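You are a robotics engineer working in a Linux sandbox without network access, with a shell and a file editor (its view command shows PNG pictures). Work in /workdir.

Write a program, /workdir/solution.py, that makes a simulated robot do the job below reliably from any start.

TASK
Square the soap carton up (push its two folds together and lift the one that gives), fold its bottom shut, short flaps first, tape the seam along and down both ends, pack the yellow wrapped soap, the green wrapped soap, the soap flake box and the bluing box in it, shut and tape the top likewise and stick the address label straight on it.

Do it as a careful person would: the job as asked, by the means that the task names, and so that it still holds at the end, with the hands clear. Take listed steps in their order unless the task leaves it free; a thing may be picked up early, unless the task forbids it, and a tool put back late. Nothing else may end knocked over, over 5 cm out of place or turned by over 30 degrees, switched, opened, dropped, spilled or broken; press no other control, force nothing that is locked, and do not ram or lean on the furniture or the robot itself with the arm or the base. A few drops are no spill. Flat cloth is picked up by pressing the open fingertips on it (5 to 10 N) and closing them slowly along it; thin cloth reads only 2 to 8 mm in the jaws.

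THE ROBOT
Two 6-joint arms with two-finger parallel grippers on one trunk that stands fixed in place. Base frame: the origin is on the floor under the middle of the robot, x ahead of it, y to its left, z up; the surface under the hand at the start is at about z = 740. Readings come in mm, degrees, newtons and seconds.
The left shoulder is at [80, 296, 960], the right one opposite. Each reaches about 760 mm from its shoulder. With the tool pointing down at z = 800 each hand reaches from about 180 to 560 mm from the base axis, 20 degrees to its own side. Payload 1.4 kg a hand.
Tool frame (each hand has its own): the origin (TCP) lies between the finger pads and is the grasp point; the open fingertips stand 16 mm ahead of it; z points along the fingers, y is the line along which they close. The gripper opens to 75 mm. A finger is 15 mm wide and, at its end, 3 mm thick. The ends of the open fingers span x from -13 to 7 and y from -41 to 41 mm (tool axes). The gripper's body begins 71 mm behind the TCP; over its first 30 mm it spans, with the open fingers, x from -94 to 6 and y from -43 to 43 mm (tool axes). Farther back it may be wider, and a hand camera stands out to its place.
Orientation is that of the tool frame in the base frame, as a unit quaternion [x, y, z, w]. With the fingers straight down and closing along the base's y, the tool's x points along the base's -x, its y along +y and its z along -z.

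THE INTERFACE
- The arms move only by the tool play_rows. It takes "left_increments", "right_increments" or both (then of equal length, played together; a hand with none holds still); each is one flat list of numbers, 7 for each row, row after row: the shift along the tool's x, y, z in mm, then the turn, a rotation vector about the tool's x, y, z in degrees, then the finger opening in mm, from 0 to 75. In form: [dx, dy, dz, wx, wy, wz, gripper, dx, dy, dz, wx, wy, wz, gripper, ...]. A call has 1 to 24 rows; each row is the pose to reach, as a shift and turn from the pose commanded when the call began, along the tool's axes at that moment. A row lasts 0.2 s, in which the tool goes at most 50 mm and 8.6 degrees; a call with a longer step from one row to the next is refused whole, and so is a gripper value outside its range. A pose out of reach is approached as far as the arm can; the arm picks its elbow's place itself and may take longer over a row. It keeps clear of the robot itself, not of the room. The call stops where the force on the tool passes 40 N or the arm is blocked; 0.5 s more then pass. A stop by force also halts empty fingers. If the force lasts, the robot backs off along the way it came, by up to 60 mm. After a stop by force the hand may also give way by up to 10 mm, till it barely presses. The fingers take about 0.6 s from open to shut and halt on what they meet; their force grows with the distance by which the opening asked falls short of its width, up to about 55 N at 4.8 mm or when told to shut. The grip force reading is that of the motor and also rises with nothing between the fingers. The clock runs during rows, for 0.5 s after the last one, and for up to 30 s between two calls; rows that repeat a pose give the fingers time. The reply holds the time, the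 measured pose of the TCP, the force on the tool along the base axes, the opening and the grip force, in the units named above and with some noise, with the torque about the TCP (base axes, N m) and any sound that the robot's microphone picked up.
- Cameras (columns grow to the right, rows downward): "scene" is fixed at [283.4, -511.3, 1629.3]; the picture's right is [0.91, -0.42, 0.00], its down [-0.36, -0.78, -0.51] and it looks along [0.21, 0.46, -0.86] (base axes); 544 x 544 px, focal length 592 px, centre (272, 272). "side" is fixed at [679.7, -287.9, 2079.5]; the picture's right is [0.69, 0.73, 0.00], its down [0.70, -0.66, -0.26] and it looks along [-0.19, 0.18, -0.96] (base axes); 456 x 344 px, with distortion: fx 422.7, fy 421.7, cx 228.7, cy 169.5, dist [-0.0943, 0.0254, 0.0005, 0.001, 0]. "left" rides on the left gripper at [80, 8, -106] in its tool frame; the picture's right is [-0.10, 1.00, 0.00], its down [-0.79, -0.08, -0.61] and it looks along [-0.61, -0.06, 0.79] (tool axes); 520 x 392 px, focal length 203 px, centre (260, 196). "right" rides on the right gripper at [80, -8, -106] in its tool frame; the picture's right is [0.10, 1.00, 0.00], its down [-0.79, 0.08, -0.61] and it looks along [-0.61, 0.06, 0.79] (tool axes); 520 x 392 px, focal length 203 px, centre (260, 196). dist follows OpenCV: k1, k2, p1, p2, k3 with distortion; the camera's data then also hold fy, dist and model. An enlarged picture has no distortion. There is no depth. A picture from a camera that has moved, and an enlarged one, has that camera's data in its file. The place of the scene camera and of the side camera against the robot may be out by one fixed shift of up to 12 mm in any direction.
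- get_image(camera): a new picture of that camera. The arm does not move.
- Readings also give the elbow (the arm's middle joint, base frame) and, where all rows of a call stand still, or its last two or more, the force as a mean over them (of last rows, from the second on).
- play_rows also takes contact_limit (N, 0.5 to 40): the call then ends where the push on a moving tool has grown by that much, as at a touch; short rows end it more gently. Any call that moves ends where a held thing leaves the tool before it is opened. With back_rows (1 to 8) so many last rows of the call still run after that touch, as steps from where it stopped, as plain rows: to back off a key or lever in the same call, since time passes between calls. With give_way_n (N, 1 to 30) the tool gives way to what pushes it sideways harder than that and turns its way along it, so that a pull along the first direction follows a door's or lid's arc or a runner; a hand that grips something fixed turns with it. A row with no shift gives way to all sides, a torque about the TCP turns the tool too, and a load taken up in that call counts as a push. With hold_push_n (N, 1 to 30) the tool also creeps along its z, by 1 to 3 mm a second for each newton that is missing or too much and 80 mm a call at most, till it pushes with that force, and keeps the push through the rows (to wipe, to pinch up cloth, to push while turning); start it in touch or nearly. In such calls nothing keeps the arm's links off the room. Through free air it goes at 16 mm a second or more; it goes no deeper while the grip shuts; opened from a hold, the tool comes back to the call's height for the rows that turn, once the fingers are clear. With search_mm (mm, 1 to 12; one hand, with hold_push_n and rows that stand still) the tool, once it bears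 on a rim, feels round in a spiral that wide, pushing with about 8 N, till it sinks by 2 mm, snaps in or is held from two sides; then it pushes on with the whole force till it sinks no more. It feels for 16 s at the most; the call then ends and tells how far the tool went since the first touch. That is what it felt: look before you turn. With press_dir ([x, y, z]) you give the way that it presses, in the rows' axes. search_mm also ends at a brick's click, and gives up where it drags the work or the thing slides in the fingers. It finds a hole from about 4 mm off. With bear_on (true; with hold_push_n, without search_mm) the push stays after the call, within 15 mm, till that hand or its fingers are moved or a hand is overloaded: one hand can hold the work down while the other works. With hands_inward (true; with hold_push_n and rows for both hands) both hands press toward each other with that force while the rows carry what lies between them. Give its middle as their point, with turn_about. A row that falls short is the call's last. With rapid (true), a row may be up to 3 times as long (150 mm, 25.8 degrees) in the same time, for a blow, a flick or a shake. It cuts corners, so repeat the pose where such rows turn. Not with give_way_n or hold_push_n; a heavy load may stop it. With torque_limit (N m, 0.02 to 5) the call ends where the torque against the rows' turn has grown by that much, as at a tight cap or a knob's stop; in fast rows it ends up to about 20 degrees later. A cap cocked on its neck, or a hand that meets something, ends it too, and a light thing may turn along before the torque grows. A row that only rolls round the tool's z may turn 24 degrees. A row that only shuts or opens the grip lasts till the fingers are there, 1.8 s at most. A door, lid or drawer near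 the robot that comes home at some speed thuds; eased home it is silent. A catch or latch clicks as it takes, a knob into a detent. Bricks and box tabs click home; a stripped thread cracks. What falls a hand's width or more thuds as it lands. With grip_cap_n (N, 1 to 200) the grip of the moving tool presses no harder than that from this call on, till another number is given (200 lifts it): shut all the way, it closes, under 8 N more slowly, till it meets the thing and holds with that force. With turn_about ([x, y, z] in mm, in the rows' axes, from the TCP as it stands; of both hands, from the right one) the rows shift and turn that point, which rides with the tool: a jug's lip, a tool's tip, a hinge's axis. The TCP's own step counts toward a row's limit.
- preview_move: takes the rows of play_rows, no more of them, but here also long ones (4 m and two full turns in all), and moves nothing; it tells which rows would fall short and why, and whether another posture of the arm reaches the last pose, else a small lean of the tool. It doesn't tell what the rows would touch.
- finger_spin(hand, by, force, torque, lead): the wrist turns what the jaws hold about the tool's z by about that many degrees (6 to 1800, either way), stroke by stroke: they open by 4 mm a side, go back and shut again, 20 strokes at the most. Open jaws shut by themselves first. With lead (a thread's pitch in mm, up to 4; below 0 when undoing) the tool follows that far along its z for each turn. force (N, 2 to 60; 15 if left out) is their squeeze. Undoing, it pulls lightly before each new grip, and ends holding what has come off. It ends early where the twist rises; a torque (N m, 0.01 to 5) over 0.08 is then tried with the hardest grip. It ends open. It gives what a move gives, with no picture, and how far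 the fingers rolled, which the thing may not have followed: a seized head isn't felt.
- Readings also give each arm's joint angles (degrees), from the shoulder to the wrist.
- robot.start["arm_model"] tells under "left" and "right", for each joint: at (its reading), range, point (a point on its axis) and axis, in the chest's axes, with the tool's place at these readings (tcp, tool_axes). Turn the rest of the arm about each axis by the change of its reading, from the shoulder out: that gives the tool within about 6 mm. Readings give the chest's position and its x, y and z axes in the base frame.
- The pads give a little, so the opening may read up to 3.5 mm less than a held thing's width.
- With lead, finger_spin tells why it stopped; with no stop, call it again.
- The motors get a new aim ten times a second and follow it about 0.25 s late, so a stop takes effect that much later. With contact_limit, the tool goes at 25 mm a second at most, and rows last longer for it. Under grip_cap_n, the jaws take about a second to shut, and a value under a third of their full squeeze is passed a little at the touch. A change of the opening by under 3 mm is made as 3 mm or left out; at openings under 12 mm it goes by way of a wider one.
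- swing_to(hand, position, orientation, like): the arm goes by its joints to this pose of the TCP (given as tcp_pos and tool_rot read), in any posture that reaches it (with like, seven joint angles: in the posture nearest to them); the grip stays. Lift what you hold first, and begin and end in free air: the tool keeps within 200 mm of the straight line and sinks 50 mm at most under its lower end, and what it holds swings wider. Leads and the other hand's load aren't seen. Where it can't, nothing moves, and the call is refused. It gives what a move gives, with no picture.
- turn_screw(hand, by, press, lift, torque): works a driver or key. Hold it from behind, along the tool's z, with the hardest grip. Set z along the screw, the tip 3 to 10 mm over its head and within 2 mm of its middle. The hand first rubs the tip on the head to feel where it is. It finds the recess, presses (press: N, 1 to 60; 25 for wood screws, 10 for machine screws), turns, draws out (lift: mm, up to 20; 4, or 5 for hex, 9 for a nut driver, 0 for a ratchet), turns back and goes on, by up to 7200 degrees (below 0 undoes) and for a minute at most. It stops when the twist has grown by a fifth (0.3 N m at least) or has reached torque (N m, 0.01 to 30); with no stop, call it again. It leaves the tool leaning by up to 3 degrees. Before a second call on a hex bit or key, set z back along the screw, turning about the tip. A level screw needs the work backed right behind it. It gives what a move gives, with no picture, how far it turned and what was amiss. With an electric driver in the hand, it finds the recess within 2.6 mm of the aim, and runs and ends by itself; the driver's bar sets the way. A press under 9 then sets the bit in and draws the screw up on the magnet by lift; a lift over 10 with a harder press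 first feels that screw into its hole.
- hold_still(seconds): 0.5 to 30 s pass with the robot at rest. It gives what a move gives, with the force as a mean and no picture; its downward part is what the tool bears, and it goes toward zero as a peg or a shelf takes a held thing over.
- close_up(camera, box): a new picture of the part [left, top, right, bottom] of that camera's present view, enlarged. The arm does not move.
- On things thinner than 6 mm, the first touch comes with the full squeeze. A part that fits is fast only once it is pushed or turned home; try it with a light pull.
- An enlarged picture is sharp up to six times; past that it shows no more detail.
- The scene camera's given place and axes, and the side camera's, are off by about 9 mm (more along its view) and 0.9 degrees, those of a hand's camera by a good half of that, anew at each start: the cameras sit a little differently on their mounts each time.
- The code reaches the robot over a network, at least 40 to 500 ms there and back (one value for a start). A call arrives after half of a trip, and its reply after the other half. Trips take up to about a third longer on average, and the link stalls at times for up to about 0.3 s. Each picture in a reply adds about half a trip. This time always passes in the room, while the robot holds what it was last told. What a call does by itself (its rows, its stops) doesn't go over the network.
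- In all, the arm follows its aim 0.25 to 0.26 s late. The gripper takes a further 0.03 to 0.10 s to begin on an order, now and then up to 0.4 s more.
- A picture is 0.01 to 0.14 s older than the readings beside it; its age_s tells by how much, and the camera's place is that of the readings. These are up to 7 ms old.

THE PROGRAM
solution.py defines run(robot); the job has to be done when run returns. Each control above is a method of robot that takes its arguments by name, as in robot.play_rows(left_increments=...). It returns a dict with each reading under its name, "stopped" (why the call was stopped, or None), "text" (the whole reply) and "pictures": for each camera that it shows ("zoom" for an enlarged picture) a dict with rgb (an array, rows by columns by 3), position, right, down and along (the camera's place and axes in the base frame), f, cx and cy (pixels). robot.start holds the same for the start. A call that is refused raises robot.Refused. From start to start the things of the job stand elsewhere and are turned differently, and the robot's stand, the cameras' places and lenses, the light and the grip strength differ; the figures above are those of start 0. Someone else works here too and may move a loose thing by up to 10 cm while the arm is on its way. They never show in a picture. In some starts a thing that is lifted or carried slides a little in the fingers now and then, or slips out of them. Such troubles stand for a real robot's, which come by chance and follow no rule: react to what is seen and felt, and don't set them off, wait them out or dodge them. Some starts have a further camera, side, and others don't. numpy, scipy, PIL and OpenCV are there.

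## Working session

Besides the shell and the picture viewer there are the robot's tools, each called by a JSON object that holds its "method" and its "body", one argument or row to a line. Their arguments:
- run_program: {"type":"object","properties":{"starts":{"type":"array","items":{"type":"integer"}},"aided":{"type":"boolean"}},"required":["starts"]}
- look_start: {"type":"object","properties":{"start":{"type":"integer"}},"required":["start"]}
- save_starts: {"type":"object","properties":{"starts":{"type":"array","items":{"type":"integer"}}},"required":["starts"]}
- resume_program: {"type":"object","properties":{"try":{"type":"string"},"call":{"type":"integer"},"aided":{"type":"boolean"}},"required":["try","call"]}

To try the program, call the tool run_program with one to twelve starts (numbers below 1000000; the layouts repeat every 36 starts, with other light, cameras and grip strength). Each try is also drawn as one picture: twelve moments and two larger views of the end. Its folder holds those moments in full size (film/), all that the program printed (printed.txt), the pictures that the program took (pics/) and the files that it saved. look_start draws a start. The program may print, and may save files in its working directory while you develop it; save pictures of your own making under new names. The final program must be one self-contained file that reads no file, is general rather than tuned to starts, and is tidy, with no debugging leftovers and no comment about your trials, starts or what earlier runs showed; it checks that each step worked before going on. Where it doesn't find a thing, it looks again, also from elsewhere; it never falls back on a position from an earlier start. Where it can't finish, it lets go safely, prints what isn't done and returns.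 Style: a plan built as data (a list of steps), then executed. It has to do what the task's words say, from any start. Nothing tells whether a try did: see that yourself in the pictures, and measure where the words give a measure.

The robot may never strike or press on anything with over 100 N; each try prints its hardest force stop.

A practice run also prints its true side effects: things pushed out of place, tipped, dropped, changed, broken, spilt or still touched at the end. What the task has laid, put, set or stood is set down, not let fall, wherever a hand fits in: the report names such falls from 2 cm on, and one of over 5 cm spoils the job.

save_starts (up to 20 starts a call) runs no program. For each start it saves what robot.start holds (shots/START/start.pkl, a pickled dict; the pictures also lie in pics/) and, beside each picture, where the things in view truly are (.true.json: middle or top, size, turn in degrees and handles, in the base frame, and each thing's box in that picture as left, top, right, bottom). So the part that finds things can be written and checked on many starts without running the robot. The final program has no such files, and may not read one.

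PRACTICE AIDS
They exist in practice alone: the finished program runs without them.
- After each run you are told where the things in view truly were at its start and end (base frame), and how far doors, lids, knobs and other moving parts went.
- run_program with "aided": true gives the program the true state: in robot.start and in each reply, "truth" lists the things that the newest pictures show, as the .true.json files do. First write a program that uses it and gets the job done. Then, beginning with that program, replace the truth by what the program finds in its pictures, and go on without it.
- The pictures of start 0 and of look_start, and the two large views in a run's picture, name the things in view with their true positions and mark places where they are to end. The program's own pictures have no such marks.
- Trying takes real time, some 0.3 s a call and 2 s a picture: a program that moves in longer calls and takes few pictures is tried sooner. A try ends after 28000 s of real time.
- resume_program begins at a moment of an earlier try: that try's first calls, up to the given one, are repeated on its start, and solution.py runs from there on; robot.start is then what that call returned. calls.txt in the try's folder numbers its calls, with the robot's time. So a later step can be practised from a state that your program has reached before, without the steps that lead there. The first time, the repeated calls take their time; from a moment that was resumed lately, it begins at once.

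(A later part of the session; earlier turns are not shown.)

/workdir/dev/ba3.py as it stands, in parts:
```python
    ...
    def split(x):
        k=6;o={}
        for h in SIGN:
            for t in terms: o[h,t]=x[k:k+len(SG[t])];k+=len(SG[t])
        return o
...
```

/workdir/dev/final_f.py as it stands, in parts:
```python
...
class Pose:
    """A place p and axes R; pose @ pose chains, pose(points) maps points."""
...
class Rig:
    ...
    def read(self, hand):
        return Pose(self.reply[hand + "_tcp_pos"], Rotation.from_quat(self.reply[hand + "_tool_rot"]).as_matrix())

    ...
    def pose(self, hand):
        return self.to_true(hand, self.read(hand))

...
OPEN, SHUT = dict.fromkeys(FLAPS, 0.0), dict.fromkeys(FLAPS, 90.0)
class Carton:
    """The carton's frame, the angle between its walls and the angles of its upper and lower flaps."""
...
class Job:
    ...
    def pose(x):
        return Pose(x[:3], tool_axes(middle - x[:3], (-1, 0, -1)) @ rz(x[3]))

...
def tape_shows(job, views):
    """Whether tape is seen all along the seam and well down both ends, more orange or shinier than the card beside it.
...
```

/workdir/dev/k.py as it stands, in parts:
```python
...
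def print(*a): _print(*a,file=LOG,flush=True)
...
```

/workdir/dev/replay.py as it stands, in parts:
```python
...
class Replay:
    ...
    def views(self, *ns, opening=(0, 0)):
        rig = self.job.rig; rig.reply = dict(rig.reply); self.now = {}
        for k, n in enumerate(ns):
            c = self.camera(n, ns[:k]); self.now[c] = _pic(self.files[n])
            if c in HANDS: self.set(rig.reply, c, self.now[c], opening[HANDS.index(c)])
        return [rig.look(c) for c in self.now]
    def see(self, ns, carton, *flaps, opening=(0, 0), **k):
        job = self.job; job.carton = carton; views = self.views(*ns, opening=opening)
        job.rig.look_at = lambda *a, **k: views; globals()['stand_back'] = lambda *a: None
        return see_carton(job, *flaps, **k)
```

View /workdir/dev/t.png

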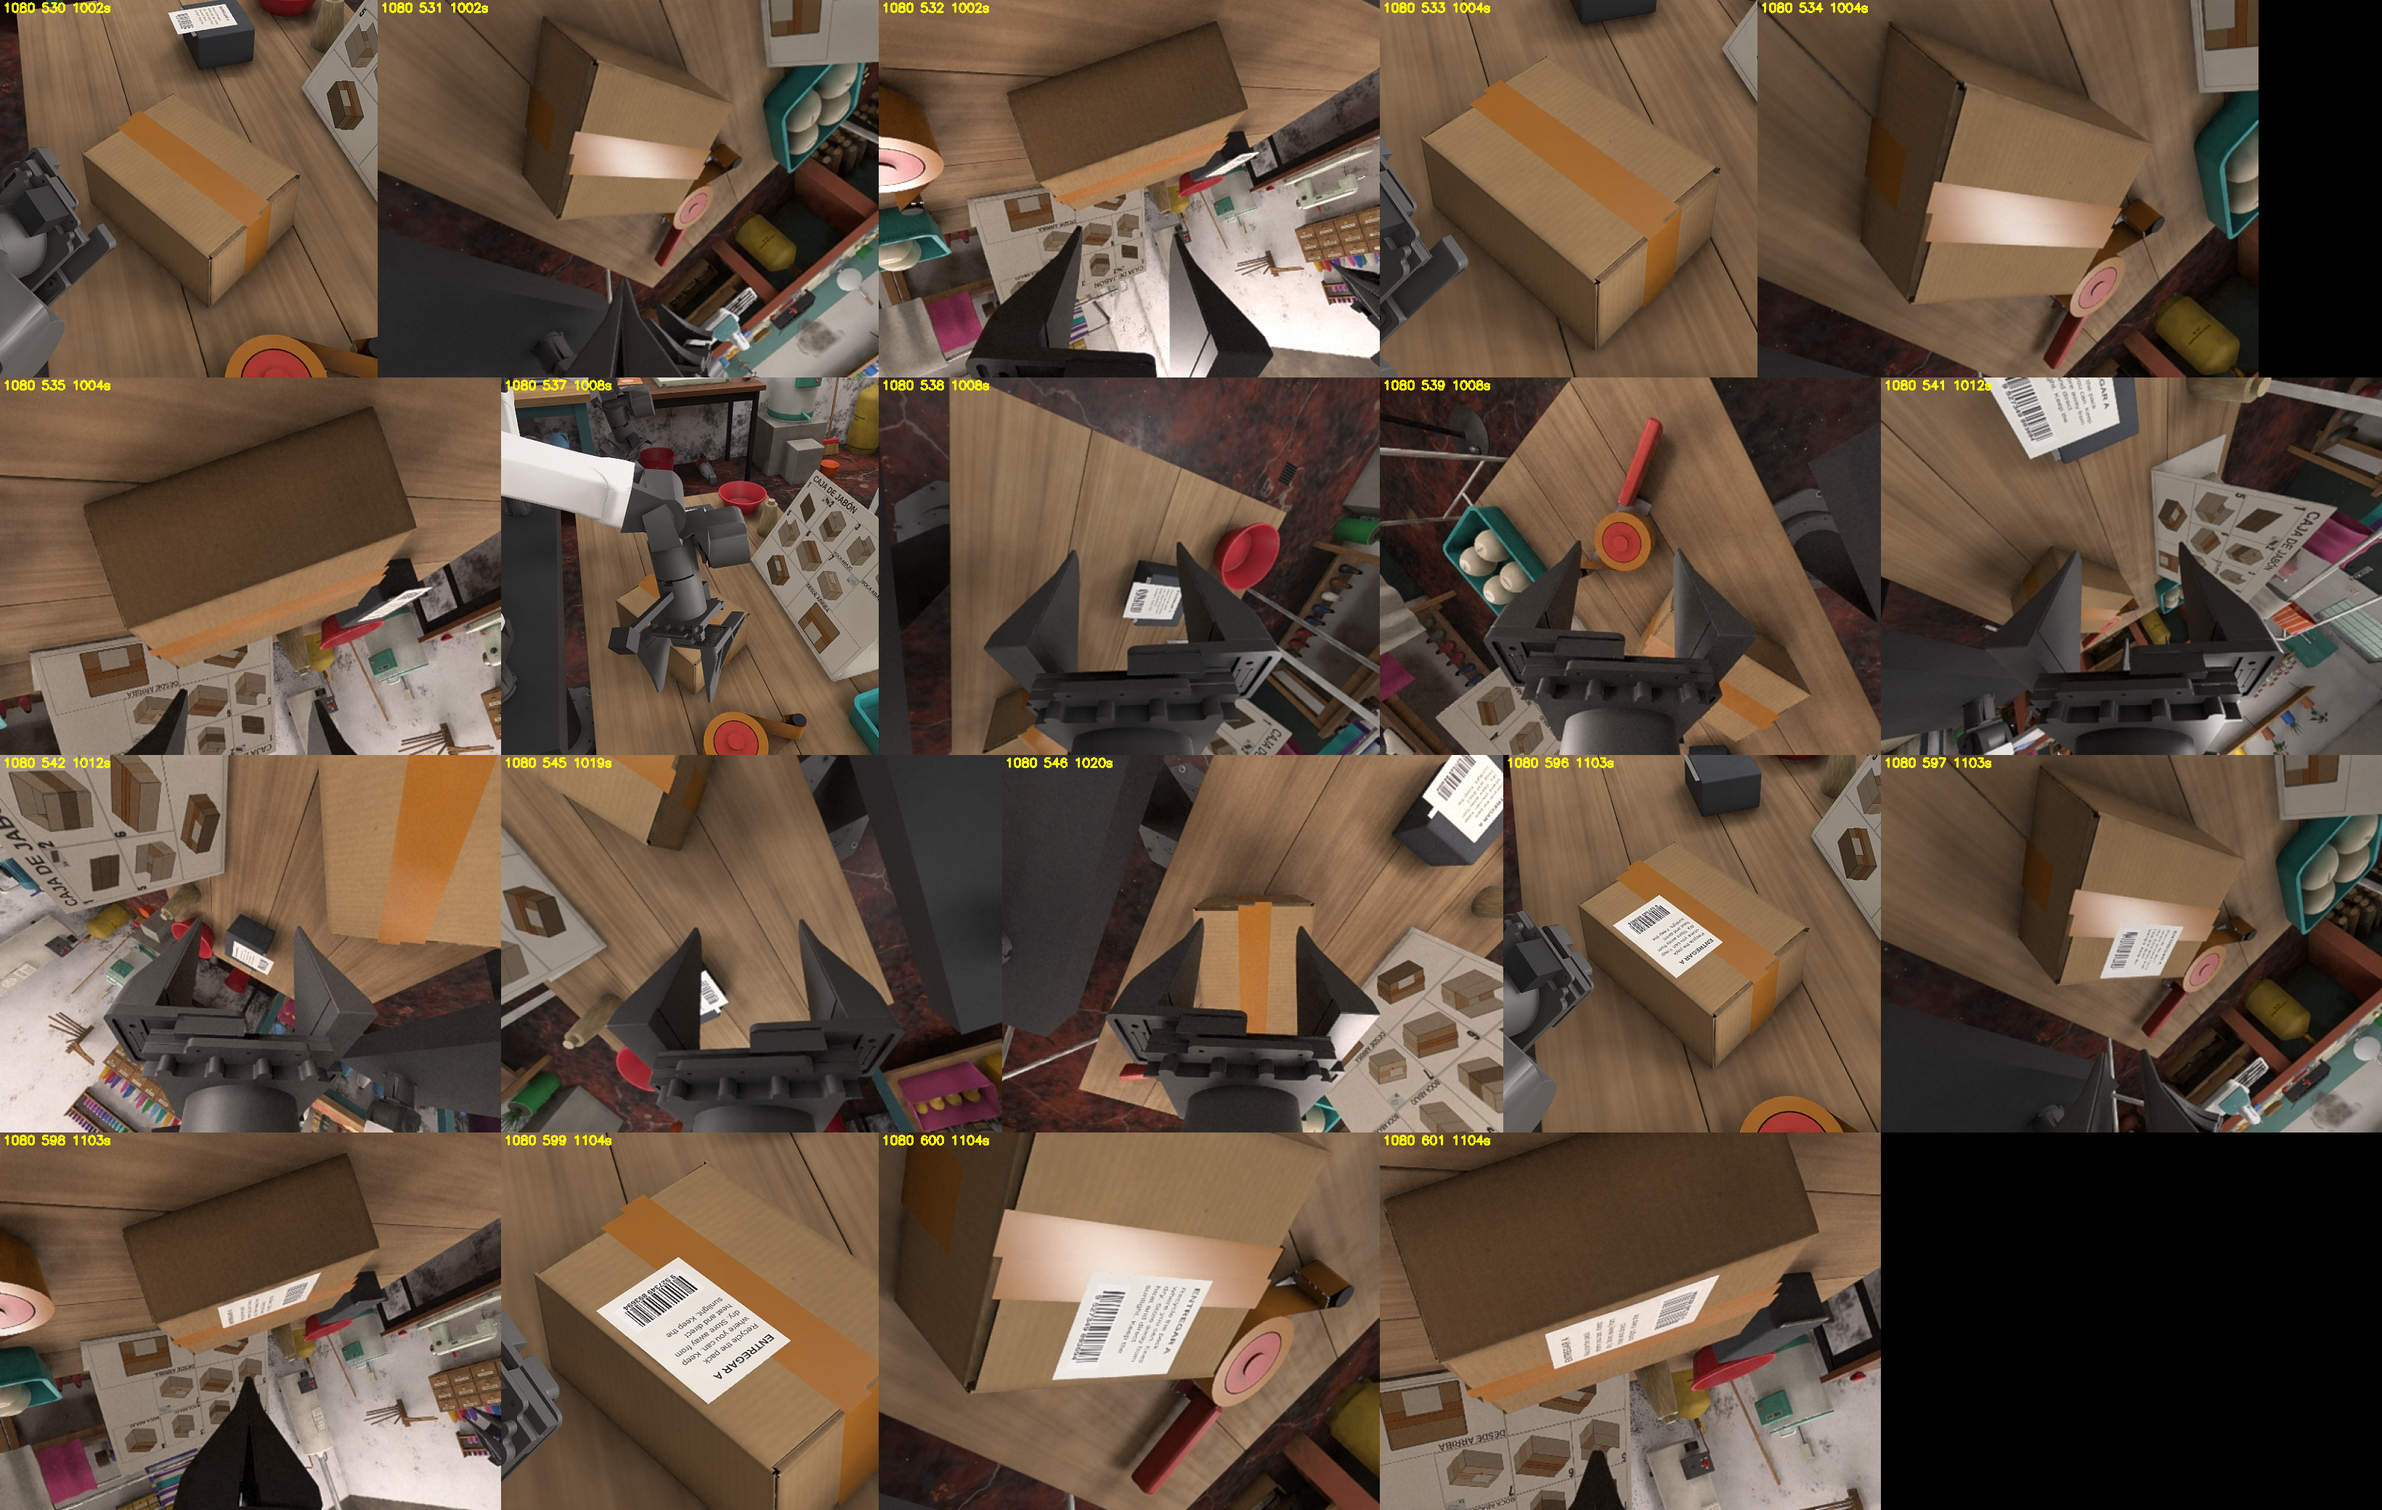

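```bash
cd /workdir; cat src/o_tape.py; cmp solution.py dev/final_f.py && echo same
```

```text
# ---------------------------------------------------------------- taping

FOR_TAPING = gun_grasp(178, 10, True)
STEEP, LOW = 86, 42


def gun_strain(job, gun, grasp):
    lifted = gun.shifted(55 * UP)
    return worst([Stance({"right": p}, openings={"right": 52}) for p in (gun @ grasp, (gun @ grasp).backed(70), lifted @ grasp)],
                 job.obstacles("gun"))


def bearing(job, gun, force=(0, 0, 0)):
    """The pose to command so that the held gun stands at a pose, its roller pushing with a force."""
    grasp = job.holding["right"][1]
    pose = pushing("right", gun @ grasp, GUN_WEIGHT * UP, grasp.inv()(GUN_MIDDLE))
    return pushing("right", pose, force, grasp.inv().p)


def rolled(gun, roll):
    """The gun turned about its handle, and how high it then has to be lifted to rest on its edge."""
    return gun @ Pose((0, HANDLE_Y, 0), rx(roll)) @ Pose((0, -HANDLE_Y, 0)), 82 * abs(sin(roll)) * UP


def find_gun_again(job):
    """Whether the gun is still about where it was."""
    expected = job.gun
    pose = see_close(job, gun_model(), expected @ Pose(ROLL), 380, "right")
    job.gun = pose @ Pose(-ROLL) if pose else search(job, find_gun, "tape gun")
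    return pose and np.dot(job.gun.gap(expected), (1, 2)) < 25


def take_gun(job, grasp, roll=0.0):
    rig = job.rig
    job.travel({"right": (rolled(job.gun, roll)[0] @ grasp).backed(70)}, {"right": 52}, rest=2)
    if not find_gun_again(job):
        raise Trouble("the tape gun has been moved")
    gun, lift = rolled(job.gun, roll)
    close_in(rig, "right", (gun @ grasp).backed(42), gun @ grasp)
    along, _, height = gun.inv()(rig.pose("right").p)
    rig.set_grip("right", 30, rest=1, grip_cap_n=200)
    rig.work_fingers({"right": rig.aim["right"].shifted(lift / 2)}, 0, rest=4)
    if not 17 < rig.opening("right") < 29:
        raise Trouble("the fingers missed the tape gun's handle")
    job.take_up("right", "gun", Pose((along, HANDLE_Y, height), grasp.R), GUN_BALLS)


def release_gun(job, gun, roll=0.0):
    rig, pose = job.rig, rolled(gun, roll)[0] @ job.holding["right"][1]
    rig.go("right", pose.shifted(rolled(gun, roll)[1] / 2 - UP), step=10, rest=1)
    rig.set_grip("right", 52)
    job.let_be("right", gun)
    rig.go("right", pose.backed(75), step=25)


def lay_gun(job, gun):
    job.travel({"right": bearing(job, gun.shifted(50 * UP))})
    job.rig.go("right", bearing(job, gun.shifted(8 * UP)), step=12)
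    release_gun(job, gun)


def shift_gun(job, goal, slack=0.0):
    """Slides the gun to the goal, give or take the slack; where it lies far out, the hand leans and tips it."""
    middle = Pose(GUN_MIDDLE)

    def eased(x):
        dx, dy, yaw = slack * np.tanh(x[4:])
        return goal @ middle @ Pose((dx, dy, 0), rz(0.75 * yaw)) @ middle.inv()

    def stances(x):
        return [Stance({"right": (rolled(gun, roll)[0] @ gun_grasp(*x[:2], False)).backed(back)}, openings={"right": 52})
                for gun, roll in ((job.gun, x[2]), (eased(x), x[3])) for back in (0, 70)]

    x = tune(stances, (232, 10, 0, 0, 0, 0, 0), (5, 12, 4, 2, 0.5, 0.5, 0.5), job.obstacles("gun"))[0]
    log('  shift gun', x, round(DEV.strain, 1), np.array(job.gun.gap(goal)))  # DEV
    take_gun(job, gun_grasp(*x[:2], False), x[2])
    first, last = (Pose.shifted(*rolled(gun, roll)) @ middle for gun, roll in ((job.gun, x[2]), (eased(x), x[3])))
    way = [first.towards(last, k) @ middle.inv() @ job.holding["right"][1] for k in np.linspace(0, 1, 6)]
    job.rig.go("right", *[pose.shifted(3 * UP) for pose in way], step=15, spin=6, rest=1)
    job.rig.settle("right", way[-1].shifted(UP), within=3, tries=2)
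    release_gun(job, eased(x), x[3])


def handy_gun_pose(job, near):
    """The nearest pose in which the gun lies free and can be held as taping needs."""
    middle, others, best = Pose(GUN_MIDDLE), job.obstacles("gun") + working_zone(job.work), (np.inf, None)
    changes = itertools.product(range(-140, 41, 20), range(-60, 161, 20), range(-12, 67, 6))
    for cost, x, y, yaw in sorted((math.hypot(x, y) / 25 + abs(yaw) / 12, x, y, yaw) for x, y, yaw in changes):
        if cost > best[0]:
            break
        gun = (near @ middle @ Pose(R=rz(yaw))).shifted((x, y, 0)) @ middle.inv()
        if job.rig.room("right", gun @ FOR_TAPING) < 0 or not job.table.holds(gun([ROLL, (-225, HANDLE_Y, 0)]), 10).all():
            continue
        crowded = max(0, 15 - clearances(placed(gun, GUN_BALLS), others).min())
        best = min(best, (cost + gun_strain(job, gun, FOR_TAPING) + crowded, gun), key=lambda option: option[0])
    if not best[1]:
        raise Trouble("no place to take the tape gun from")
    return best[1]


def ready_gun(job):
    for _ in range(3):
        if gun_strain(job, job.gun, FOR_TAPING) < 10:
            return
        shift_gun(job, handy_gun_pose(job, job.gun))
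        find_gun_again(job)
    raise Trouble("the tape gun does not come to lie within reach")


def return_gun(job):
    for attempt in range(3):
        far, turned = (job.gun @ Pose(GUN_MIDDLE)).gap(job.gun_home @ Pose(GUN_MIDDLE))
        log('  gun from home', round(far), round(turned))  # DEV
        if far < (38 if attempt else 25) and turned < (23 if attempt else 15):
            return
        shift_gun(job, job.gun_home, 22 / (1 + attempt / 2))
        find_gun_again(job)
    raise Trouble("the tape gun is not back in its place")


def far_hold(box, x, gap=0.0):
    """The closed left hand on the far flap, out of the gun's way."""
    return touching(leaning(box, *x[1:]), box((66, limited(x[0], 105), LONG_HINGE + BOARD / 2)), UP, gap)


def far_hold_plan(job):
    box = job.carton.pose
    guns = [gun_at(box, *place) for place in ((40, 12, 85), (123, 12, 46), (153, 2, 42), (136, -56, 42), (165, -30, 46))]

    def stances(x):
        return [Stance({"left": far_hold(box, x), "right": gun @ FOR_TAPING}, carton_blocks(box, SHUT), {"right": 22},
                       placed(gun, GUN_BALLS), apart=31) for gun in guns]

    x = tune(stances, (60, 40, 42, -60), (40, 25, 25, 40), job.obstacles("carton", "gun"), [(60, 25, 55, -95), (110, 45, 45, -70)])[0]
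    log('  far hold', x, round(DEV.strain, 1))  # DEV
    return functools.partial(far_hold, box, x)


def roll_in_hand(job):
    """Where the hand's camera sees the roll: along the handle and along the fingers, the ways in which the gun can slide."""
    view, model = job.rig.look("right"), gun_model()
    view.pose = (job.rig.pose("right") @ job.holding["right"][1].inv() @ Pose(ROLL, rx(90))).inv() @ view.pose
    view.free = np.ones_like(view.free)
    return Sight([view], np.zeros(3), 160).fit(model, Pose(R=rx(-90)), 32, 6).p[:2]


def aim_gun(job):
    """Takes the gun to the carton's right end, and takes it anew if it slides in the fingers on the way."""
    for attempt in range(4):
        take_gun(job, FOR_TAPING)
        seated = roll_in_hand(job)
        job.rig.go("right", bearing(job, job.gun.shifted(60 * UP)), step=20)
        job.travel({"right": bearing(job, gun_at(job.carton.pose, -165, -48, STEEP))}, rest=1)
        dev_gun(job, 'ready')  # DEV
        slid = roll_in_hand(job) - seated
        log('  grasp', seated, slid)  # DEV
        if np.linalg.norm(slid * (1, 0.6)) < 4 + attempt:
            return
        lay_gun(job, job.gun)
    raise Trouble("the tape gun keeps sliding in the fingers")


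def run_tape(job, across, hold):
    """Rolls the tape up the right end, along the seam and down the left end, and cuts it.
    The left hand keeps the flaps down: across the seam at first, then on the far flap."""
    rig, box, top = job.rig, job.carton.pose, -3.0

    def gun(along, height, rise, push=0.0, press=0.0):
        return bearing(job, gun_at(box, along, top + height, rise), box.R @ vec(0, push, -press))

    def roller():
        return (box.inv() @ rig.pose("right") @ job.holding["right"][1].inv()).p - (0, 0, LONG_HINGE + BOARD / 2)

    def holding(pose, push, press):
        return pushing("left", pose, box.R @ vec(0, push, -press))

    rig.go("right", gun(-160, -54, STEEP), gun(-140, -54, STEEP), step=15)
    rig.both([{"right": gun(-135, -54, STEEP, 6), "left": holding(across, -2.5, 12)}], step=10, rest=1)
    right_end = roller()[1]
    dev_gun(job, 'wall')  # DEV
    rig.go("right", gun(right_end, -18, STEEP, 6), step=10)
    rig.heard.clear()
    rig.go("right", gun(right_end, 18, STEEP, 4.5), step=5)
    dev_gun(job, 'over')  # DEV
    rig.both([{"right": gun(right_end + 23, 24, STEEP), "left": holding(across, 0, 12)}], step=10)
    rig.go("right", gun(right_end + 25, 12, STEEP, 0.5, 5), step=8)
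    dev_gun(job, 'down')  # DEV
    rig.go("right", gun(-25, 12, 90, 0.5, 5), step=14)
    top += roller()[2] - ROLLER
    dev_gun(job, 'mid')  # DEV
    rig.go("left", across.shifted(25 * UP), step=25)
    job.travel({"left": hold(25)}, {"left": 0})
    rig.go("left", hold(), holding(hold(), 0, 9), step=12, rest=1)
    rig.go("right", gun(40, 12, 85, 0.5, 6), gun(70, 12, 70, 0.5, 8), gun(98, 12, 55, 0.5, 8), gun(112, 12, 48, 0.5, 6), step=10)
    dev_gun(job, 'end')  # DEV
    left_end = right_end + 2 * (HALF_LENGTH + BOARD / 2 + ROLLER) - 1
    for landing in (-8, -14):
        rig.go("right", gun(left_end + 4, 12, LOW, 0.5, 4), gun(left_end + 15, 8, LOW, 0, 2), step=6)
        dev_gun(job, 'drop')  # DEV
        rig.go("right", gun(left_end + 14, landing - 2, LOW), gun(left_end + 4, landing, LOW), step=8)
        dev_gun(job, 'off')  # DEV
        rig.both([{"right": gun(left_end, landing, LOW, -5.5), "left": holding(hold(), 2, 9)}], step=8, rest=1)
        dev_gun(job, 'wall2')  # DEV
        rig.go("right", gun(left_end, -40, LOW, -5.5), step=10)
        dev_gun(job, 'half')  # DEV
        if roller()[2] < -24:
            break
    whole = "rip" in rig.heard and "snap" not in rig.heard
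    rig.go("right", gun(left_end, -60, LOW, -5.5), step=10, rest=1)
    dev_gun(job, 'bottom')  # DEV
    rig.both([{"right": gun(left_end + 8, -58, LOW), "left": holding(hold(), 0, 9)}], step=15)
    dev_gun(job, 'c0')  # DEV
    rig.go("right", gun(left_end + 25, -50, 55), step=15)
    dev_gun(job, 'c1')  # DEV
    rig.go("left", hold(20), hold(20).shifted(box.R @ vec(0, 30, 20)), step=25)
    dev_gun(job, 'c2')  # DEV
    rig.go("right", gun(left_end + 45, 20, 55), gun(165, 65, 80), gun(60, 70, 90), step=25, may_stop=True)
    dev_gun(job, 'cut')  # DEV
    return whole


def tape_shows(job, views):
    """Whether tape is seen all along the seam and well down both ends, more orange or shinier than the card beside it.
    At the rim of a glare it has the colour of card, so a lone spot on the seam may lack."""
    top, wall = LONG_HINGE + BOARD / 2, HALF_LENGTH + BOARD / 2
    spots = [(y, top) for y in np.linspace(-105, 105, 8)] + [(side * wall, top - depth) for side in (-1, 1) for depth in (14, 32)]
    points = job.carton.pose([[(x, y, z) for x in (-45, -9, 0, 9, 45)] for y, z in spots])
    normals = np.array([UP if z == top else np.sign(y) * job.carton.pose.R[:, 1] for y, z in spots])
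    contrasts = []
    for view in views:
        logs = np.log(view.sample(cv2.blur(view.rgb, (3, 3)), points) + 8.0)
        excess = np.median(logs[:, 1:4], axis=1) - logs[:, [0, 4]].mean(1)
        contrast = np.maximum(excess[:, 0] - excess[:, 2], excess.max(1))
        behind = hidden(view.pose.p, points.reshape(-1, 3), job.carton.blocks()).reshape(points.shape[:2])
        rays = view.pose.p - points[:, 2]
        facing = (normals * rays).sum(1) > 0.17 * np.linalg.norm(rays, axis=1)
        contrasts.append(np.where((view.sees(points) & ~behind).all(1) & facing, contrast, -np.inf))
    log('  tape', *['%s %s' % (v.camera[0], np.round(100 * np.maximum(c, -0.99)).astype(int)) for v, c in zip(views, contrasts)])  # DEV
    keep(job, 'tape', views, job.carton.model(), job.carton.pose, 380)  # DEV
    best = np.max(contrasts, axis=0)
    on_seam, on_ends = np.split(np.isfinite(best) & (best < 0.12), [8])
    return not (on_ends.any() or (on_seam[1:] & on_seam[:-1]).any())


def tape(job):
    bring_to_work(job, 42, 9)
    for flap in LONG_FLAPS:
        if job.carton.upper[flap] < 30:
            fold_long_flap(job, flap)
    ready_gun(job)
    across, hold = press_flaps_shut(job), far_hold_plan(job)
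    aim_gun(job)
    unbroken = run_tape(job, across, hold)
    end_pressing(job)
    lay_gun(job, job.gun)
    stand_back(job)
    see_carton(job, reach=32, swing=10)
    if unbroken and (tape_shows(job, job.rig.look_at(job.carton.pose.p, 380)) or tape_shows(job, look_from_elsewhere(job))):
        return
    stand_back(job)
    see_carton(job, *LONG_FLAPS)
    raise Trouble("the tape does not run the whole way")
same
```

```bash
cd /workdir; export OMP_NUM_THREADS=1 OPENBLAS_NUM_THREADS=1; cat dev/replay.py; grep -n "def look_from_elsewhere" -A28 src/*.py; grep -n "def look_at" -A22 src/*.py; python3 dev/cv.py 092 1080 -l 0 100000 | awk 'NR>=525 && NR<=550'; ls
```

```text
"""Replays the pictures of a clean run: R = Replay('081_start1030'); R.views(239, 240, 241); R.job"""
import json
exec(open('/workdir/dev/lib.py').read())
for _n in ('dev_survey', 'dump', 'dev_carton', 'dev_thing', 'keep'): globals()[_n] = lambda *a, **k: None
def _pic(f):
    d = json.load(open(f[:-4] + '.json')); d['rgb'] = cv2.imread(f)[..., ::-1].copy(); return d
class Replay:
    Refused = KeyError
    def __init__(self, run):
        d = '/workdir/runs/%s/' % run
        self.calls = {int(l.split()[0]): (float(l.split()[1]), l.split()[3]) for l in open(d + 'calls.txt') if l[0].isdigit()}
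        fs = [f for f in sorted(glob.glob(d + 'pics/*.png'), key=lambda f: int(os.path.basename(f).split('_')[0])) if not os.path.basename(f).startswith('000')]
        self.files = dict(zip([n for n, c in self.calls.items() if c[1] in ('get_image', 'close_up')], fs))
        self.start = {'pictures': {c: _pic(d + 'pics/000_%s.png' % c) for c in CAMERAS}}
        self.mount = {h: Pose((80, -8 * SIDE[h], -106), tool_axes((-0.6097, 0.0597 * SIDE[h], 0.7902), (0.0974 * SIDE[h], 0.9953, 0))) for h in HANDS}
        for h in HANDS: self.set(self.start, h, self.start['pictures'][h], 75)
        cache = '/workdir/dev/rp_%s.pkl' % run
        if os.path.exists(cache): self.job = pload(cache, self); return
        job = self.job = Job(self); groups = self.groups()[:6]
        globals()['look_round'], old = (lambda job, postures=0: [v for g in groups for v in self.views(*g, opening=(75, 75))]), look_round
        survey(job); globals()['look_round'] = old; pdump(cache, job, self)
    def groups(self):
        out = []
        for n in self.files:
            if out and out[-1][-1] == n - 1 and self.camera(n, out[-1]) is not None: out[-1].append(n)
            else: out.append([n])
        return out
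    def camera(self, n, before=()):
        f = self.files[n]; name = f[:-4].split('_')[-1]; p = vec(*json.load(open(f[:-4] + '.json'))['position'])
        if name == 'zoom':
            name = 'scene' if math.dist(p, self.start['pictures']['scene']['position']) < 2 else 'right' if 'left' in [self.camera(m, before[:k]) for k, m in enumerate(before)] or p[1] < -170 else 'left'
        order = [CAMERAS.index(self.camera(m, before[:k])) for k, m in enumerate(before)]
        return name if not order or CAMERAS.index(name) > max(order) else None
    def set(self, reply, h, picture, opening):
        tool = View(picture, h).told @ self.mount[h].inv()
        reply.update({h + '_tcp_pos': tool.p, h + '_tool_rot': Rotation.from_matrix(tool.R).as_quat(), h + '_opening': opening, 'time_s': 0})
    def get_image(self, camera): return {'pictures': {camera: self.now[camera]}}
    def views(self, *ns, opening=(0, 0)):
        rig = self.job.rig; rig.reply = dict(rig.reply); self.now = {}
        for k, n in enumerate(ns):
            c = self.camera(n, ns[:k]); self.now[c] = _pic(self.files[n])
            if c in HANDS: self.set(rig.reply, c, self.now[c], opening[HANDS.index(c)])
        return [rig.look(c) for c in self.now]
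    def see(self, ns, carton, *flaps, opening=(0, 0), **k):
        job = self.job; job.carton = carton; views = self.views(*ns, opening=opening)
        job.rig.look_at = lambda *a, **k: views; globals()['stand_back'] = lambda *a: None
        return see_carton(job, *flaps, **k)
src/j_job.py:76:def look_from_elsewhere(job):
src/j_job.py-77-    return look_round(job, (1, 3, 5))
src/j_job.py-78-
src/j_job.py-79-
src/j_job.py-80-def sure(found, least, what):
src/j_job.py-81-    pose, match = found
src/j_job.py-82-    if match < least:
src/j_job.py-83-        raise Trouble(f"the {what} is not to be seen")
src/j_job.py-84-    return pose
src/j_job.py-85-
src/j_job.py-86-
src/j_job.py-87-def survey(job):
src/j_job.py-88-    """Calibrates arms and cameras by views of the table, and finds all things in them."""
src/j_job.py-89-    rig = job.rig
src/j_job.py-90-    views = look_round(job)
src/j_job.py-91-    calibration = calibrate(views, rig.nominal_mounts)
src/j_job.py-92-    log('calibrated', calibration['good'], calibration['miss'])  # DEV
src/j_job.py-93-    if min(calibration["good"][h] for h in HANDS) < 150:
src/j_job.py-94-        raise Trouble("the cameras show too little of the table")
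src/j_job.py-95-    rig.adopt(calibration)
src/j_job.py-96-    Stance.offsets = rig.offsets
src/j_job.py-97-    dump('survey.pkl', dict(views=[plain(v) for v in views], start=list(DEV.truth.values())))  # DEV
src/j_job.py-98-    middle = level_grid(np.arange(330, 640, 10.0), np.arange(-450, 250, 10.0), TABLE)
src/j_job.py-99-    for camera in CAMERAS:
src/j_job.py-100-        tints = [chroma(v.sample(v.rgb, middle))[v.sees(middle)] for v in views if v.camera == camera]
src/j_job.py-101-        rig.casts[camera] = np.median(np.vstack(tints), axis=0) - WOOD
src/j_job.py-102-    for view in views:
src/j_job.py-103-        view.cast = rig.casts[view.camera]
src/j_job.py-104-    table = job.table = Table(views)
src/d_rig.py:81:    def look_at(self, place, size, cameras=CAMERAS):
src/d_rig.py-82-        """Views of the space this wide around a place, from those of the cameras that have it before them."""
src/d_rig.py-83-        views = []
src/d_rig.py-84-        for camera in cameras:
src/d_rig.py-85-            if camera in HANDS:
src/d_rig.py-86-                pose, f, frame = self.pose(camera) @ self.mounts[camera], 203, vec(520, 392)
src/d_rig.py-87-            else:
src/d_rig.py-88-                pose, f, frame = self.scene.pose, self.scene.f, 2 * self.scene.centre
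src/d_rig.py-89-            local = pose.inv()(place)
src/d_rig.py-90-            depth = max(local[2], 1)
src/d_rig.py-91-            middle, half = frame / 2 + f * local[:2] / depth, frame / frame[1] * f * size / 2 / depth
src/d_rig.py-92-            if local[2] > 40 and (np.abs(middle - frame / 2) < frame / 2 + 0.4 * half).all():
src/d_rig.py-93-                low = np.clip(middle - half, 0, frame - 2 * half)
src/d_rig.py-94-                views.append(self.look(camera, (*low, *low + 2 * half) if half[1] < 0.4 * frame[1] else None))
src/d_rig.py-95-        return views
src/d_rig.py-96-
src/d_rig.py-97-    def command(self, hand, pose):
src/d_rig.py-98-        """The pose to ask for, with the joints led on by as much as their friction holds them back."""
src/d_rig.py-99-        q = inverse(hand, pose) - self.offsets[hand]
src/d_rig.py-100-        self.lead[hand] = np.clip(self.lead[hand] + 2.5 * (q - self.led[hand]), -FRICTION, FRICTION)
src/d_rig.py-101-        self.led[hand] = q
src/d_rig.py-102-        return forward(hand, np.clip(q - sag(q) + self.lead[hand], SAFE_RANGE[:, 0], SAFE_RANGE[:, 1]))
src/d_rig.py-103-
__pycache__
dev
last
mk
mkfinal
pics
runs
shots
solution.py
src
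src_old
start0
```

```bash
cd /workdir; grep -rh "^  tape " --include=printed.txt . | wc -l; grep -r "^  tape " --include=printed.txt . | sed 's/.*\/\([0-9]*_start[0-9]*\)\/printed.txt:/\1/' | sort | tail -60 | cut -c1-330
```

```text
0
```

```bash
cd /workdir; export OMP_NUM_THREADS=1 OPENBLAS_NUM_THREADS=1; ls runs | tail -30 | tr '\n' ' '; ls runs/092_start1080 | head -20; sed -n 515,556p runs/092_start1080/calls.txt | cut -c1-150; grep -n "def look_round" -A22 src/j_job.py; grep -n "def see_carton" -A32 src/*.py; grep -n "def stand_back" -A14 src/*.py; cat dev/ends.py
```

```text
088_start1062 088_start1063 088_start1064 088_start1065 088_start1066 089_start1063 089_start1066 089_start1067 089_start1068 089_start1069 089_start1070 089_start1071 089_start1072 089_start1073 089_start1074 089_start1075 089_start1076 091_start1070 092_start1070 092_start1077 092_start1078 092_start1079 092_start1080 092_start1081 092_start1082 092_start1083 092_start1084 092_start1085 092_start1086 092_start1087 calls.txt
film
film.png
pics
printed.txt
solution.py
515 970.0 s play_rows
516 971.4 s play_rows
517 972.8 s play_rows
518 974.2 s play_rows
519 975.5 s play_rows
520 977.4 s play_rows
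521 980.8 s play_rows
522 987.5 s play_rows
523 988.5 s play_rows
524 990.0 s play_rows
525 991.4 s play_rows
526 992.9 s play_rows
527 994.3 s play_rows
528 1000.4 s play_rows
529 1002.0 s play_rows
530 1002.2 s close_up
531 1002.4 s close_up
532 1002.5 s close_up
533 1003.8 s close_up
534 1004.0 s close_up
535 1004.1 s close_up
536 1008.0 s play_rows
537 1008.1 s get_image
538 1008.3 s get_image
539 1008.4 s get_image
540 1011.7 s play_rows
541 1011.8 s get_image
542 1011.9 s get_image
543 1017.9 s play_rows
544 1019.3 s play_rows
545 1019.4 s get_image
546 1019.5 s get_image
547 1024.2 s play_rows
548 1024.3 s close_up
549 1024.4 s get_image
550 1027.0 s play_rows
551 1027.9 s play_rows
552 1028.9 s play_rows
553 1030.5 s play_rows
554 1031.5 s play_rows
555 1032.7 s play_rows
556 1034.5 s play_rows
63:def look_round(job, postures=range(6)):
64-    """Views of the whole table from several postures of both arms."""
65-    views = []
66-    for k in postures:
67-        job.travel({h: forward(h, SURVEY[h][k]) for h in HANDS}, {h: 75 for h in HANDS if h not in job.holding}, rest=2)
68-        views += [job.rig.look(camera) for camera in (CAMERAS if k == 1 else HANDS)]
69-    return views
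70-
71-
72-def look_from_here(job):
73-    return [job.rig.look(camera) for camera in CAMERAS]
74-
75-
76-def look_from_elsewhere(job):
77-    return look_round(job, (1, 3, 5))
78-
79-
80-def sure(found, least, what):
81-    pose, match = found
82-    if match < least:
83-        raise Trouble(f"the {what} is not to be seen")
84-    return pose
85-
src/j_job.py:132:def see_carton(job, *flaps, reach=16, swing=5, wide_look=None):
src/j_job.py-133-    """Measures where the carton is and how the named upper flaps stand; gives how far it was off (mm).
src/j_job.py-134-    job.mishaps lists the other ways in which it may have come to lie."""
src/j_job.py-135-    before, screens = job.carton, job.obstacles("carton")[len(job.clutter):]
src/j_job.py-136-
src/j_job.py-137-    def fitted(guess, far, turned):
src/j_job.py-138-        sight = Sight(views, guess.pose.p, 250 + far, screens)
src/j_job.py-139-        seen = Carton(sight.fit(guess.model(), guess.pose, far, turned), guess.wall, guess.upper, guess.lower)
src/j_job.py-140-        loose_walls = seen.loose() and (job.mishaps or seen.wall > 10)
src/j_job.py-141-        if loose_walls:
src/j_job.py-142-            seen = fit_walls(sight, seen)
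src/j_job.py-143-        for flap in flaps:
src/j_job.py-144-            seen.upper[flap] = flap_angle(sight, seen, flap)
src/j_job.py-145-        if flaps or loose_walls:
src/j_job.py-146-            seen.pose = sight.fit(seen.model(), seen.pose, 6, 1)
src/j_job.py-147-        return seen, sight.match(seen.model(), seen.pose) * (1.5 if seen.upper == seen.lower == SHUT else 1)
src/j_job.py-148-
src/j_job.py-149-    for last_look in (bool(job.keeping or job.holding or job.pressing), True):
src/j_job.py-150-        views = job.rig.look_at(before.pose.p, 460 + 2 * reach)
src/j_job.py-151-        seen, match = fitted(before, reach, swing)
src/j_job.py-152-        if match < CLEAR_MATCH + 0.04 * bool(job.mishaps):
src/j_job.py-153-            log('   weak %.2f' % match)  # DEV
src/j_job.py-154-            searches = [(before, 112, 36)] + [(guess, 72, 20) for guess in job.mishaps]
src/j_job.py-155-            if wide_look and match < CARTON_MATCH:
src/j_job.py-156-                views = wide_look(job)
src/j_job.py-157-                searches += [(guess, 200, 60) for guess in (before, *job.mishaps)]
src/j_job.py-158-            other, fit = max((fitted(*search) for search in searches), key=lambda option: option[1])
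src/j_job.py-159-            if fit > max(match + 0.03, CLEAR_MATCH - 0.02) or fit > max(match + 0.06, CARTON_MATCH):
src/j_job.py-160-                seen, match = other, fit
src/j_job.py-161-        dev_carton(job, views, seen, match, flaps)  # DEV
src/j_job.py-162-        off = np.dot(before.pose.gap(seen.pose), (1, 2.5))
src/j_job.py-163-        if job.mishaps:
src/j_job.py-164-            least = CARTON_MATCH if last_look else CLEAR_MATCH
src/j_job.py:114:def stand_back(job, hands=HANDS):
src/j_job.py-115-    """Takes hands to where they look down on the carton and leave the scene camera's view of it free."""
src/j_job.py-116-    middle = vec(*job.carton.pose.p[:2], TABLE + 50)
src/j_job.py-117-    line_of_sight = np.linspace([*middle, 50], [*job.rig.scene.pose.p, 0], 40)
src/j_job.py-118-
src/j_job.py-119-    def pose(x):
src/j_job.py-120-        return Pose(x[:3], tool_axes(middle - x[:3], (-1, 0, -1)) @ rz(x[3]))
src/j_job.py-121-
src/j_job.py-122-    def lookout(hand):
src/j_job.py-123-        def hiding(x):
src/j_job.py-124-            return max(0, -balls_apart(hand_balls(hand, pose(x), 75, inverse(hand, pose(x))), line_of_sight).min())
src/j_job.py-125-
src/j_job.py-126-        usual = min(LOOKOUTS[hand], key=hiding)
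src/j_job.py-127-        return pose(tune(lambda x: [Stance({hand: pose(x)}, openings={hand: 75})], usual, (25, 25, 20, 20), job.obstacles())[0])
src/j_job.py-128-
"""ends.py RUN: the last scene close-up and last hand picture of each try"""
import sys, glob, cv2, numpy as np, os
ims = []
for d in sorted(glob.glob('/workdir/runs/%s_start*' % sys.argv[1])):
    if len(sys.argv) > 2 and d.split('start')[1] not in sys.argv[2:]: continue
    fs = sorted(glob.glob(d + '/pics/*.png'), key=lambda f: int(os.path.basename(f).split('_')[0]))[-3:]
    row = []
    for f in fs[:int(os.environ.get('K', 2))]:
        im = cv2.imread(f); H = 330; im = cv2.resize(im, None, fx=H / im.shape[0], fy=H / im.shape[0], interpolation=cv2.INTER_AREA); row.append(im)
    im = np.hstack(row); cv2.putText(im, d.split('start')[1], (4, 18), 0, 0.6, (0, 255, 255), 2); ims.append(im)
C = int(os.environ.get('C', 3)); rows = [np.hstack(ims[k:k + C]) for k in range(0, len(ims), C)]; W = max(r.shape[1] for r in rows)
cv2.imwrite('/workdir/dev/t.png', np.vstack([np.pad(r, ((0, 0), (0, W - r.shape[1]), (0, 0))) for r in rows]))
```

```bash
cd /workdir; export OMP_NUM_THREADS=1 OPENBLAS_NUM_THREADS=1; cat > dev/fb.py <<'E'
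import glob,re,os
for d in sorted(glob.glob('/workdir/runs/08[1389]_start*')+glob.glob('/workdir/runs/092_start*')):
    L=[l.split() for l in open(d+'/calls.txt') if l[0].isdigit()]
    s=''.join({'play_rows':'p','close_up':'c','get_image':'g'}.get(l[3],'o') for l in L)
    hits=[(L[m.start()][0],L[m.start()][1],m.group()) for m in re.finditer(r'[cg]{5,6}p+gggp+ggp+gg',s)]
    if hits: print(os.path.basename(d),L[-1][1],hits)
E
python3 dev/fb.py
cat > dev/tc.py <<'E'
exec(open('/workdir/dev/replay.py').read())
import inspect
R=Replay('092_start1080'); job=R.job
out=[]
globals()['log']=lambda *a,**k: print(*a)
print(job.work.p, job.carton.pose.p)
import pickle
c=Carton(Pose((*job.work.p[:2], job.work.p[2]), job.work.R), 0, dict(SHUT), dict(SHUT))
print(c.pose.p)
print(R.see((530,531,532), c, reach=32, swing=10, opening=(75,75)), job.carton.pose.p)
print(tape_shows(job, R.views(533,534,535, opening=(75,75))))
print(tape_shows(job, R.views(537,538,539, opening=(75,75))+R.views(541,542, opening=(75,75))+R.views(545,546, opening=(75,75))))
E
grep -n "^class Carton" -A25 src/*.py | head -60; grep -n "job.work\b *=" src/*.py; grep -n "self.work" src/*.py
```

```text
081_start1025 1245.0 [('21', '55.0', 'ccgggpgggpggppgg'), ('326', '626.7', 'cccgggpgggpggppgg'), ('406', '752.0', 'cccgggpgggpggppgg')]
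081_start1027 1306.2 [('307', '633.6', 'cccgggpgggpggppgg'), ('497', '920.9', 'cccgggpgggpggppgg')]
083_start1032 1246.6 [('375', '736.2', 'cccgggpgggpggppgg')]
083_start1038 608.5 [('123', '318.5', 'gggccgpgggpggppgg')]
083_start1041 1204.3 [('462', '937.4', 'cccgggpgggpggppgg'), ('480', '972.6', 'ccgggpgggpggppgg'), ('505', '1022.1', 'ccgggpgggpggppgg'), ('530', '1071.1', 'ccgggpgggpggppgg'), ('555', '1119.8', 'ccgggpgggpggppgg'), ('580', '1167.9', 'ccgggpgggpggppgg')]
088_start1055 1398.5 [('266', '567.5', 'ccgggppgggpggppgg'), ('302', '639.4', 'cccgggpgggpggppgg')]
088_start1057 1252.0 [('419', '812.7', 'cccgggpgggpggppgg')]
088_start1058 1662.1 [('534', '961.6', 'ccgggpgggpggppgg'), ('632', '1149.0', 'ccgggpgggpggppgg')]
088_start1062 1086.5 [('375', '687.6', 'cccgggpgggpggppgg')]
088_start1063 1391.1 [('279', '625.5', 'gggcccpgggpggppgg')]
088_start1064 1223.7 [('347', '716.7', 'cccgggpgggpggppgg')]
088_start1066 1367.3 [('464', '1019.1', 'ccgggpgggpggppgg')]
089_start1069 1130.1 [('318', '595.3', 'ccgggpgggpggppgg')]
089_start1072 1279.3 [('337', '727.7', 'ccgggpgggpggppgg')]
092_start1080 1104.4 [('530', '1002.2', 'ccccccpgggpggppgg')]
092_start1082 1490.8 [('543', '1192.7', 'cccgggpgggpggppgg')]
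092_start1083 1003.5 [('161', '440.3', 'gggcccpgggpggppgg'), ('199', '561.6', 'gggccgpgggpggppgg')]
src/i_things.py:63:class Carton:
src/i_things.py-64-    """The carton's frame, the angle between its walls and the angles of its upper and lower flaps."""
src/i_things.py-65-
src/i_things.py-66-    def __init__(self, pose, wall=90.0, upper=OPEN, lower=OPEN):
src/i_things.py-67-        self.pose, self.wall, self.upper, self.lower = pose, wall, dict(upper), dict(lower)
src/i_things.py-68-
src/i_things.py-69-    def panels(self):
src/i_things.py-70-        walls = [Block(frame, (BOARD, 240, 2 * LONG_HINGE) if FLAPS[f][0] else (BOARD, 170, 2 * SHORT_HINGE))
src/i_things.py-71-                 for f, frame in wall_frames(self.wall).items()]
src/i_things.py-72-        return walls + [flap_block(self.wall, f, angles[f], end)
src/i_things.py-73-                        for end, angles in ((1, self.upper), (-1, self.lower)) for f in FLAPS]
src/i_things.py-74-
src/i_things.py-75-    def blocks(self):
src/i_things.py-76-        return [panel.moved(self.pose) for panel in self.panels()]
src/i_things.py-77-
src/i_things.py-78-    def model(self):
src/i_things.py-79-        """The creases of flaps that stand in line with their walls are faint, and count less; a shut seam may be taped."""
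src/i_things.py-80-        model = Model(self.panels(), 24)
src/i_things.py-81-        if self.upper == SHUT:
src/i_things.py-82-            model.marks[(np.abs(model.marks[:, 0]) < 3) & (model.marks[:, 2] > SHORT_HINGE), 7] = 0.15
src/i_things.py-83-            for x in (-24, 24):
src/i_things.py-84-                model.add_line(vec(x, -120, LONG_HINGE + BOARD / 2), vec(x, 120, LONG_HINGE + BOARD / 2))
src/i_things.py-85-        for flap, frame in wall_frames(self.wall).items():
src/i_things.py-86-            out, _, up = frame.inv()(model.marks[:, :3]).T
src/i_things.py-87-            for end, angles in ((1, self.upper), (-1, self.lower)):
src/i_things.py-88-                on_hinge = np.hypot(out, end * up - (LONG_HINGE if FLAPS[flap][0] else SHORT_HINGE)) < 3
src/l_square.py:74:    job.work = min((Pose((x, y, TABLE), rz(35)) for x in range(385, 441, 11) for y in range(-215, -140, 10)), key=work_cost)
src/d_rig.py:163:        self.work_fingers({hand: self.aim[hand]}, grip, rest, **options)
src/e_plan.py:11:        self.poses, self.work, self.openings, self.held = poses, list(work), openings or {}, held
src/j_job.py:22:        self.square_at = self.route = self.work = self.zone = self.keeping = None
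```

```bash
cd /workdir; export OMP_NUM_THREADS=1 OPENBLAS_NUM_THREADS=1; timeout 150 python3 dev/tc.py 2>&1 | tail -20
```

```text
calibrated {'left': 1482, 'right': 1037, 'scene': 134} 0.19704772145117555
Traceback (most recent call last):
  File "/workdir/dev/tc.py", line 6, in <module>
    print(job.work.p, job.carton.pose.p)
          ^^^^^^^^^^
AttributeError: 'NoneType' object has no attribute 'p'
```

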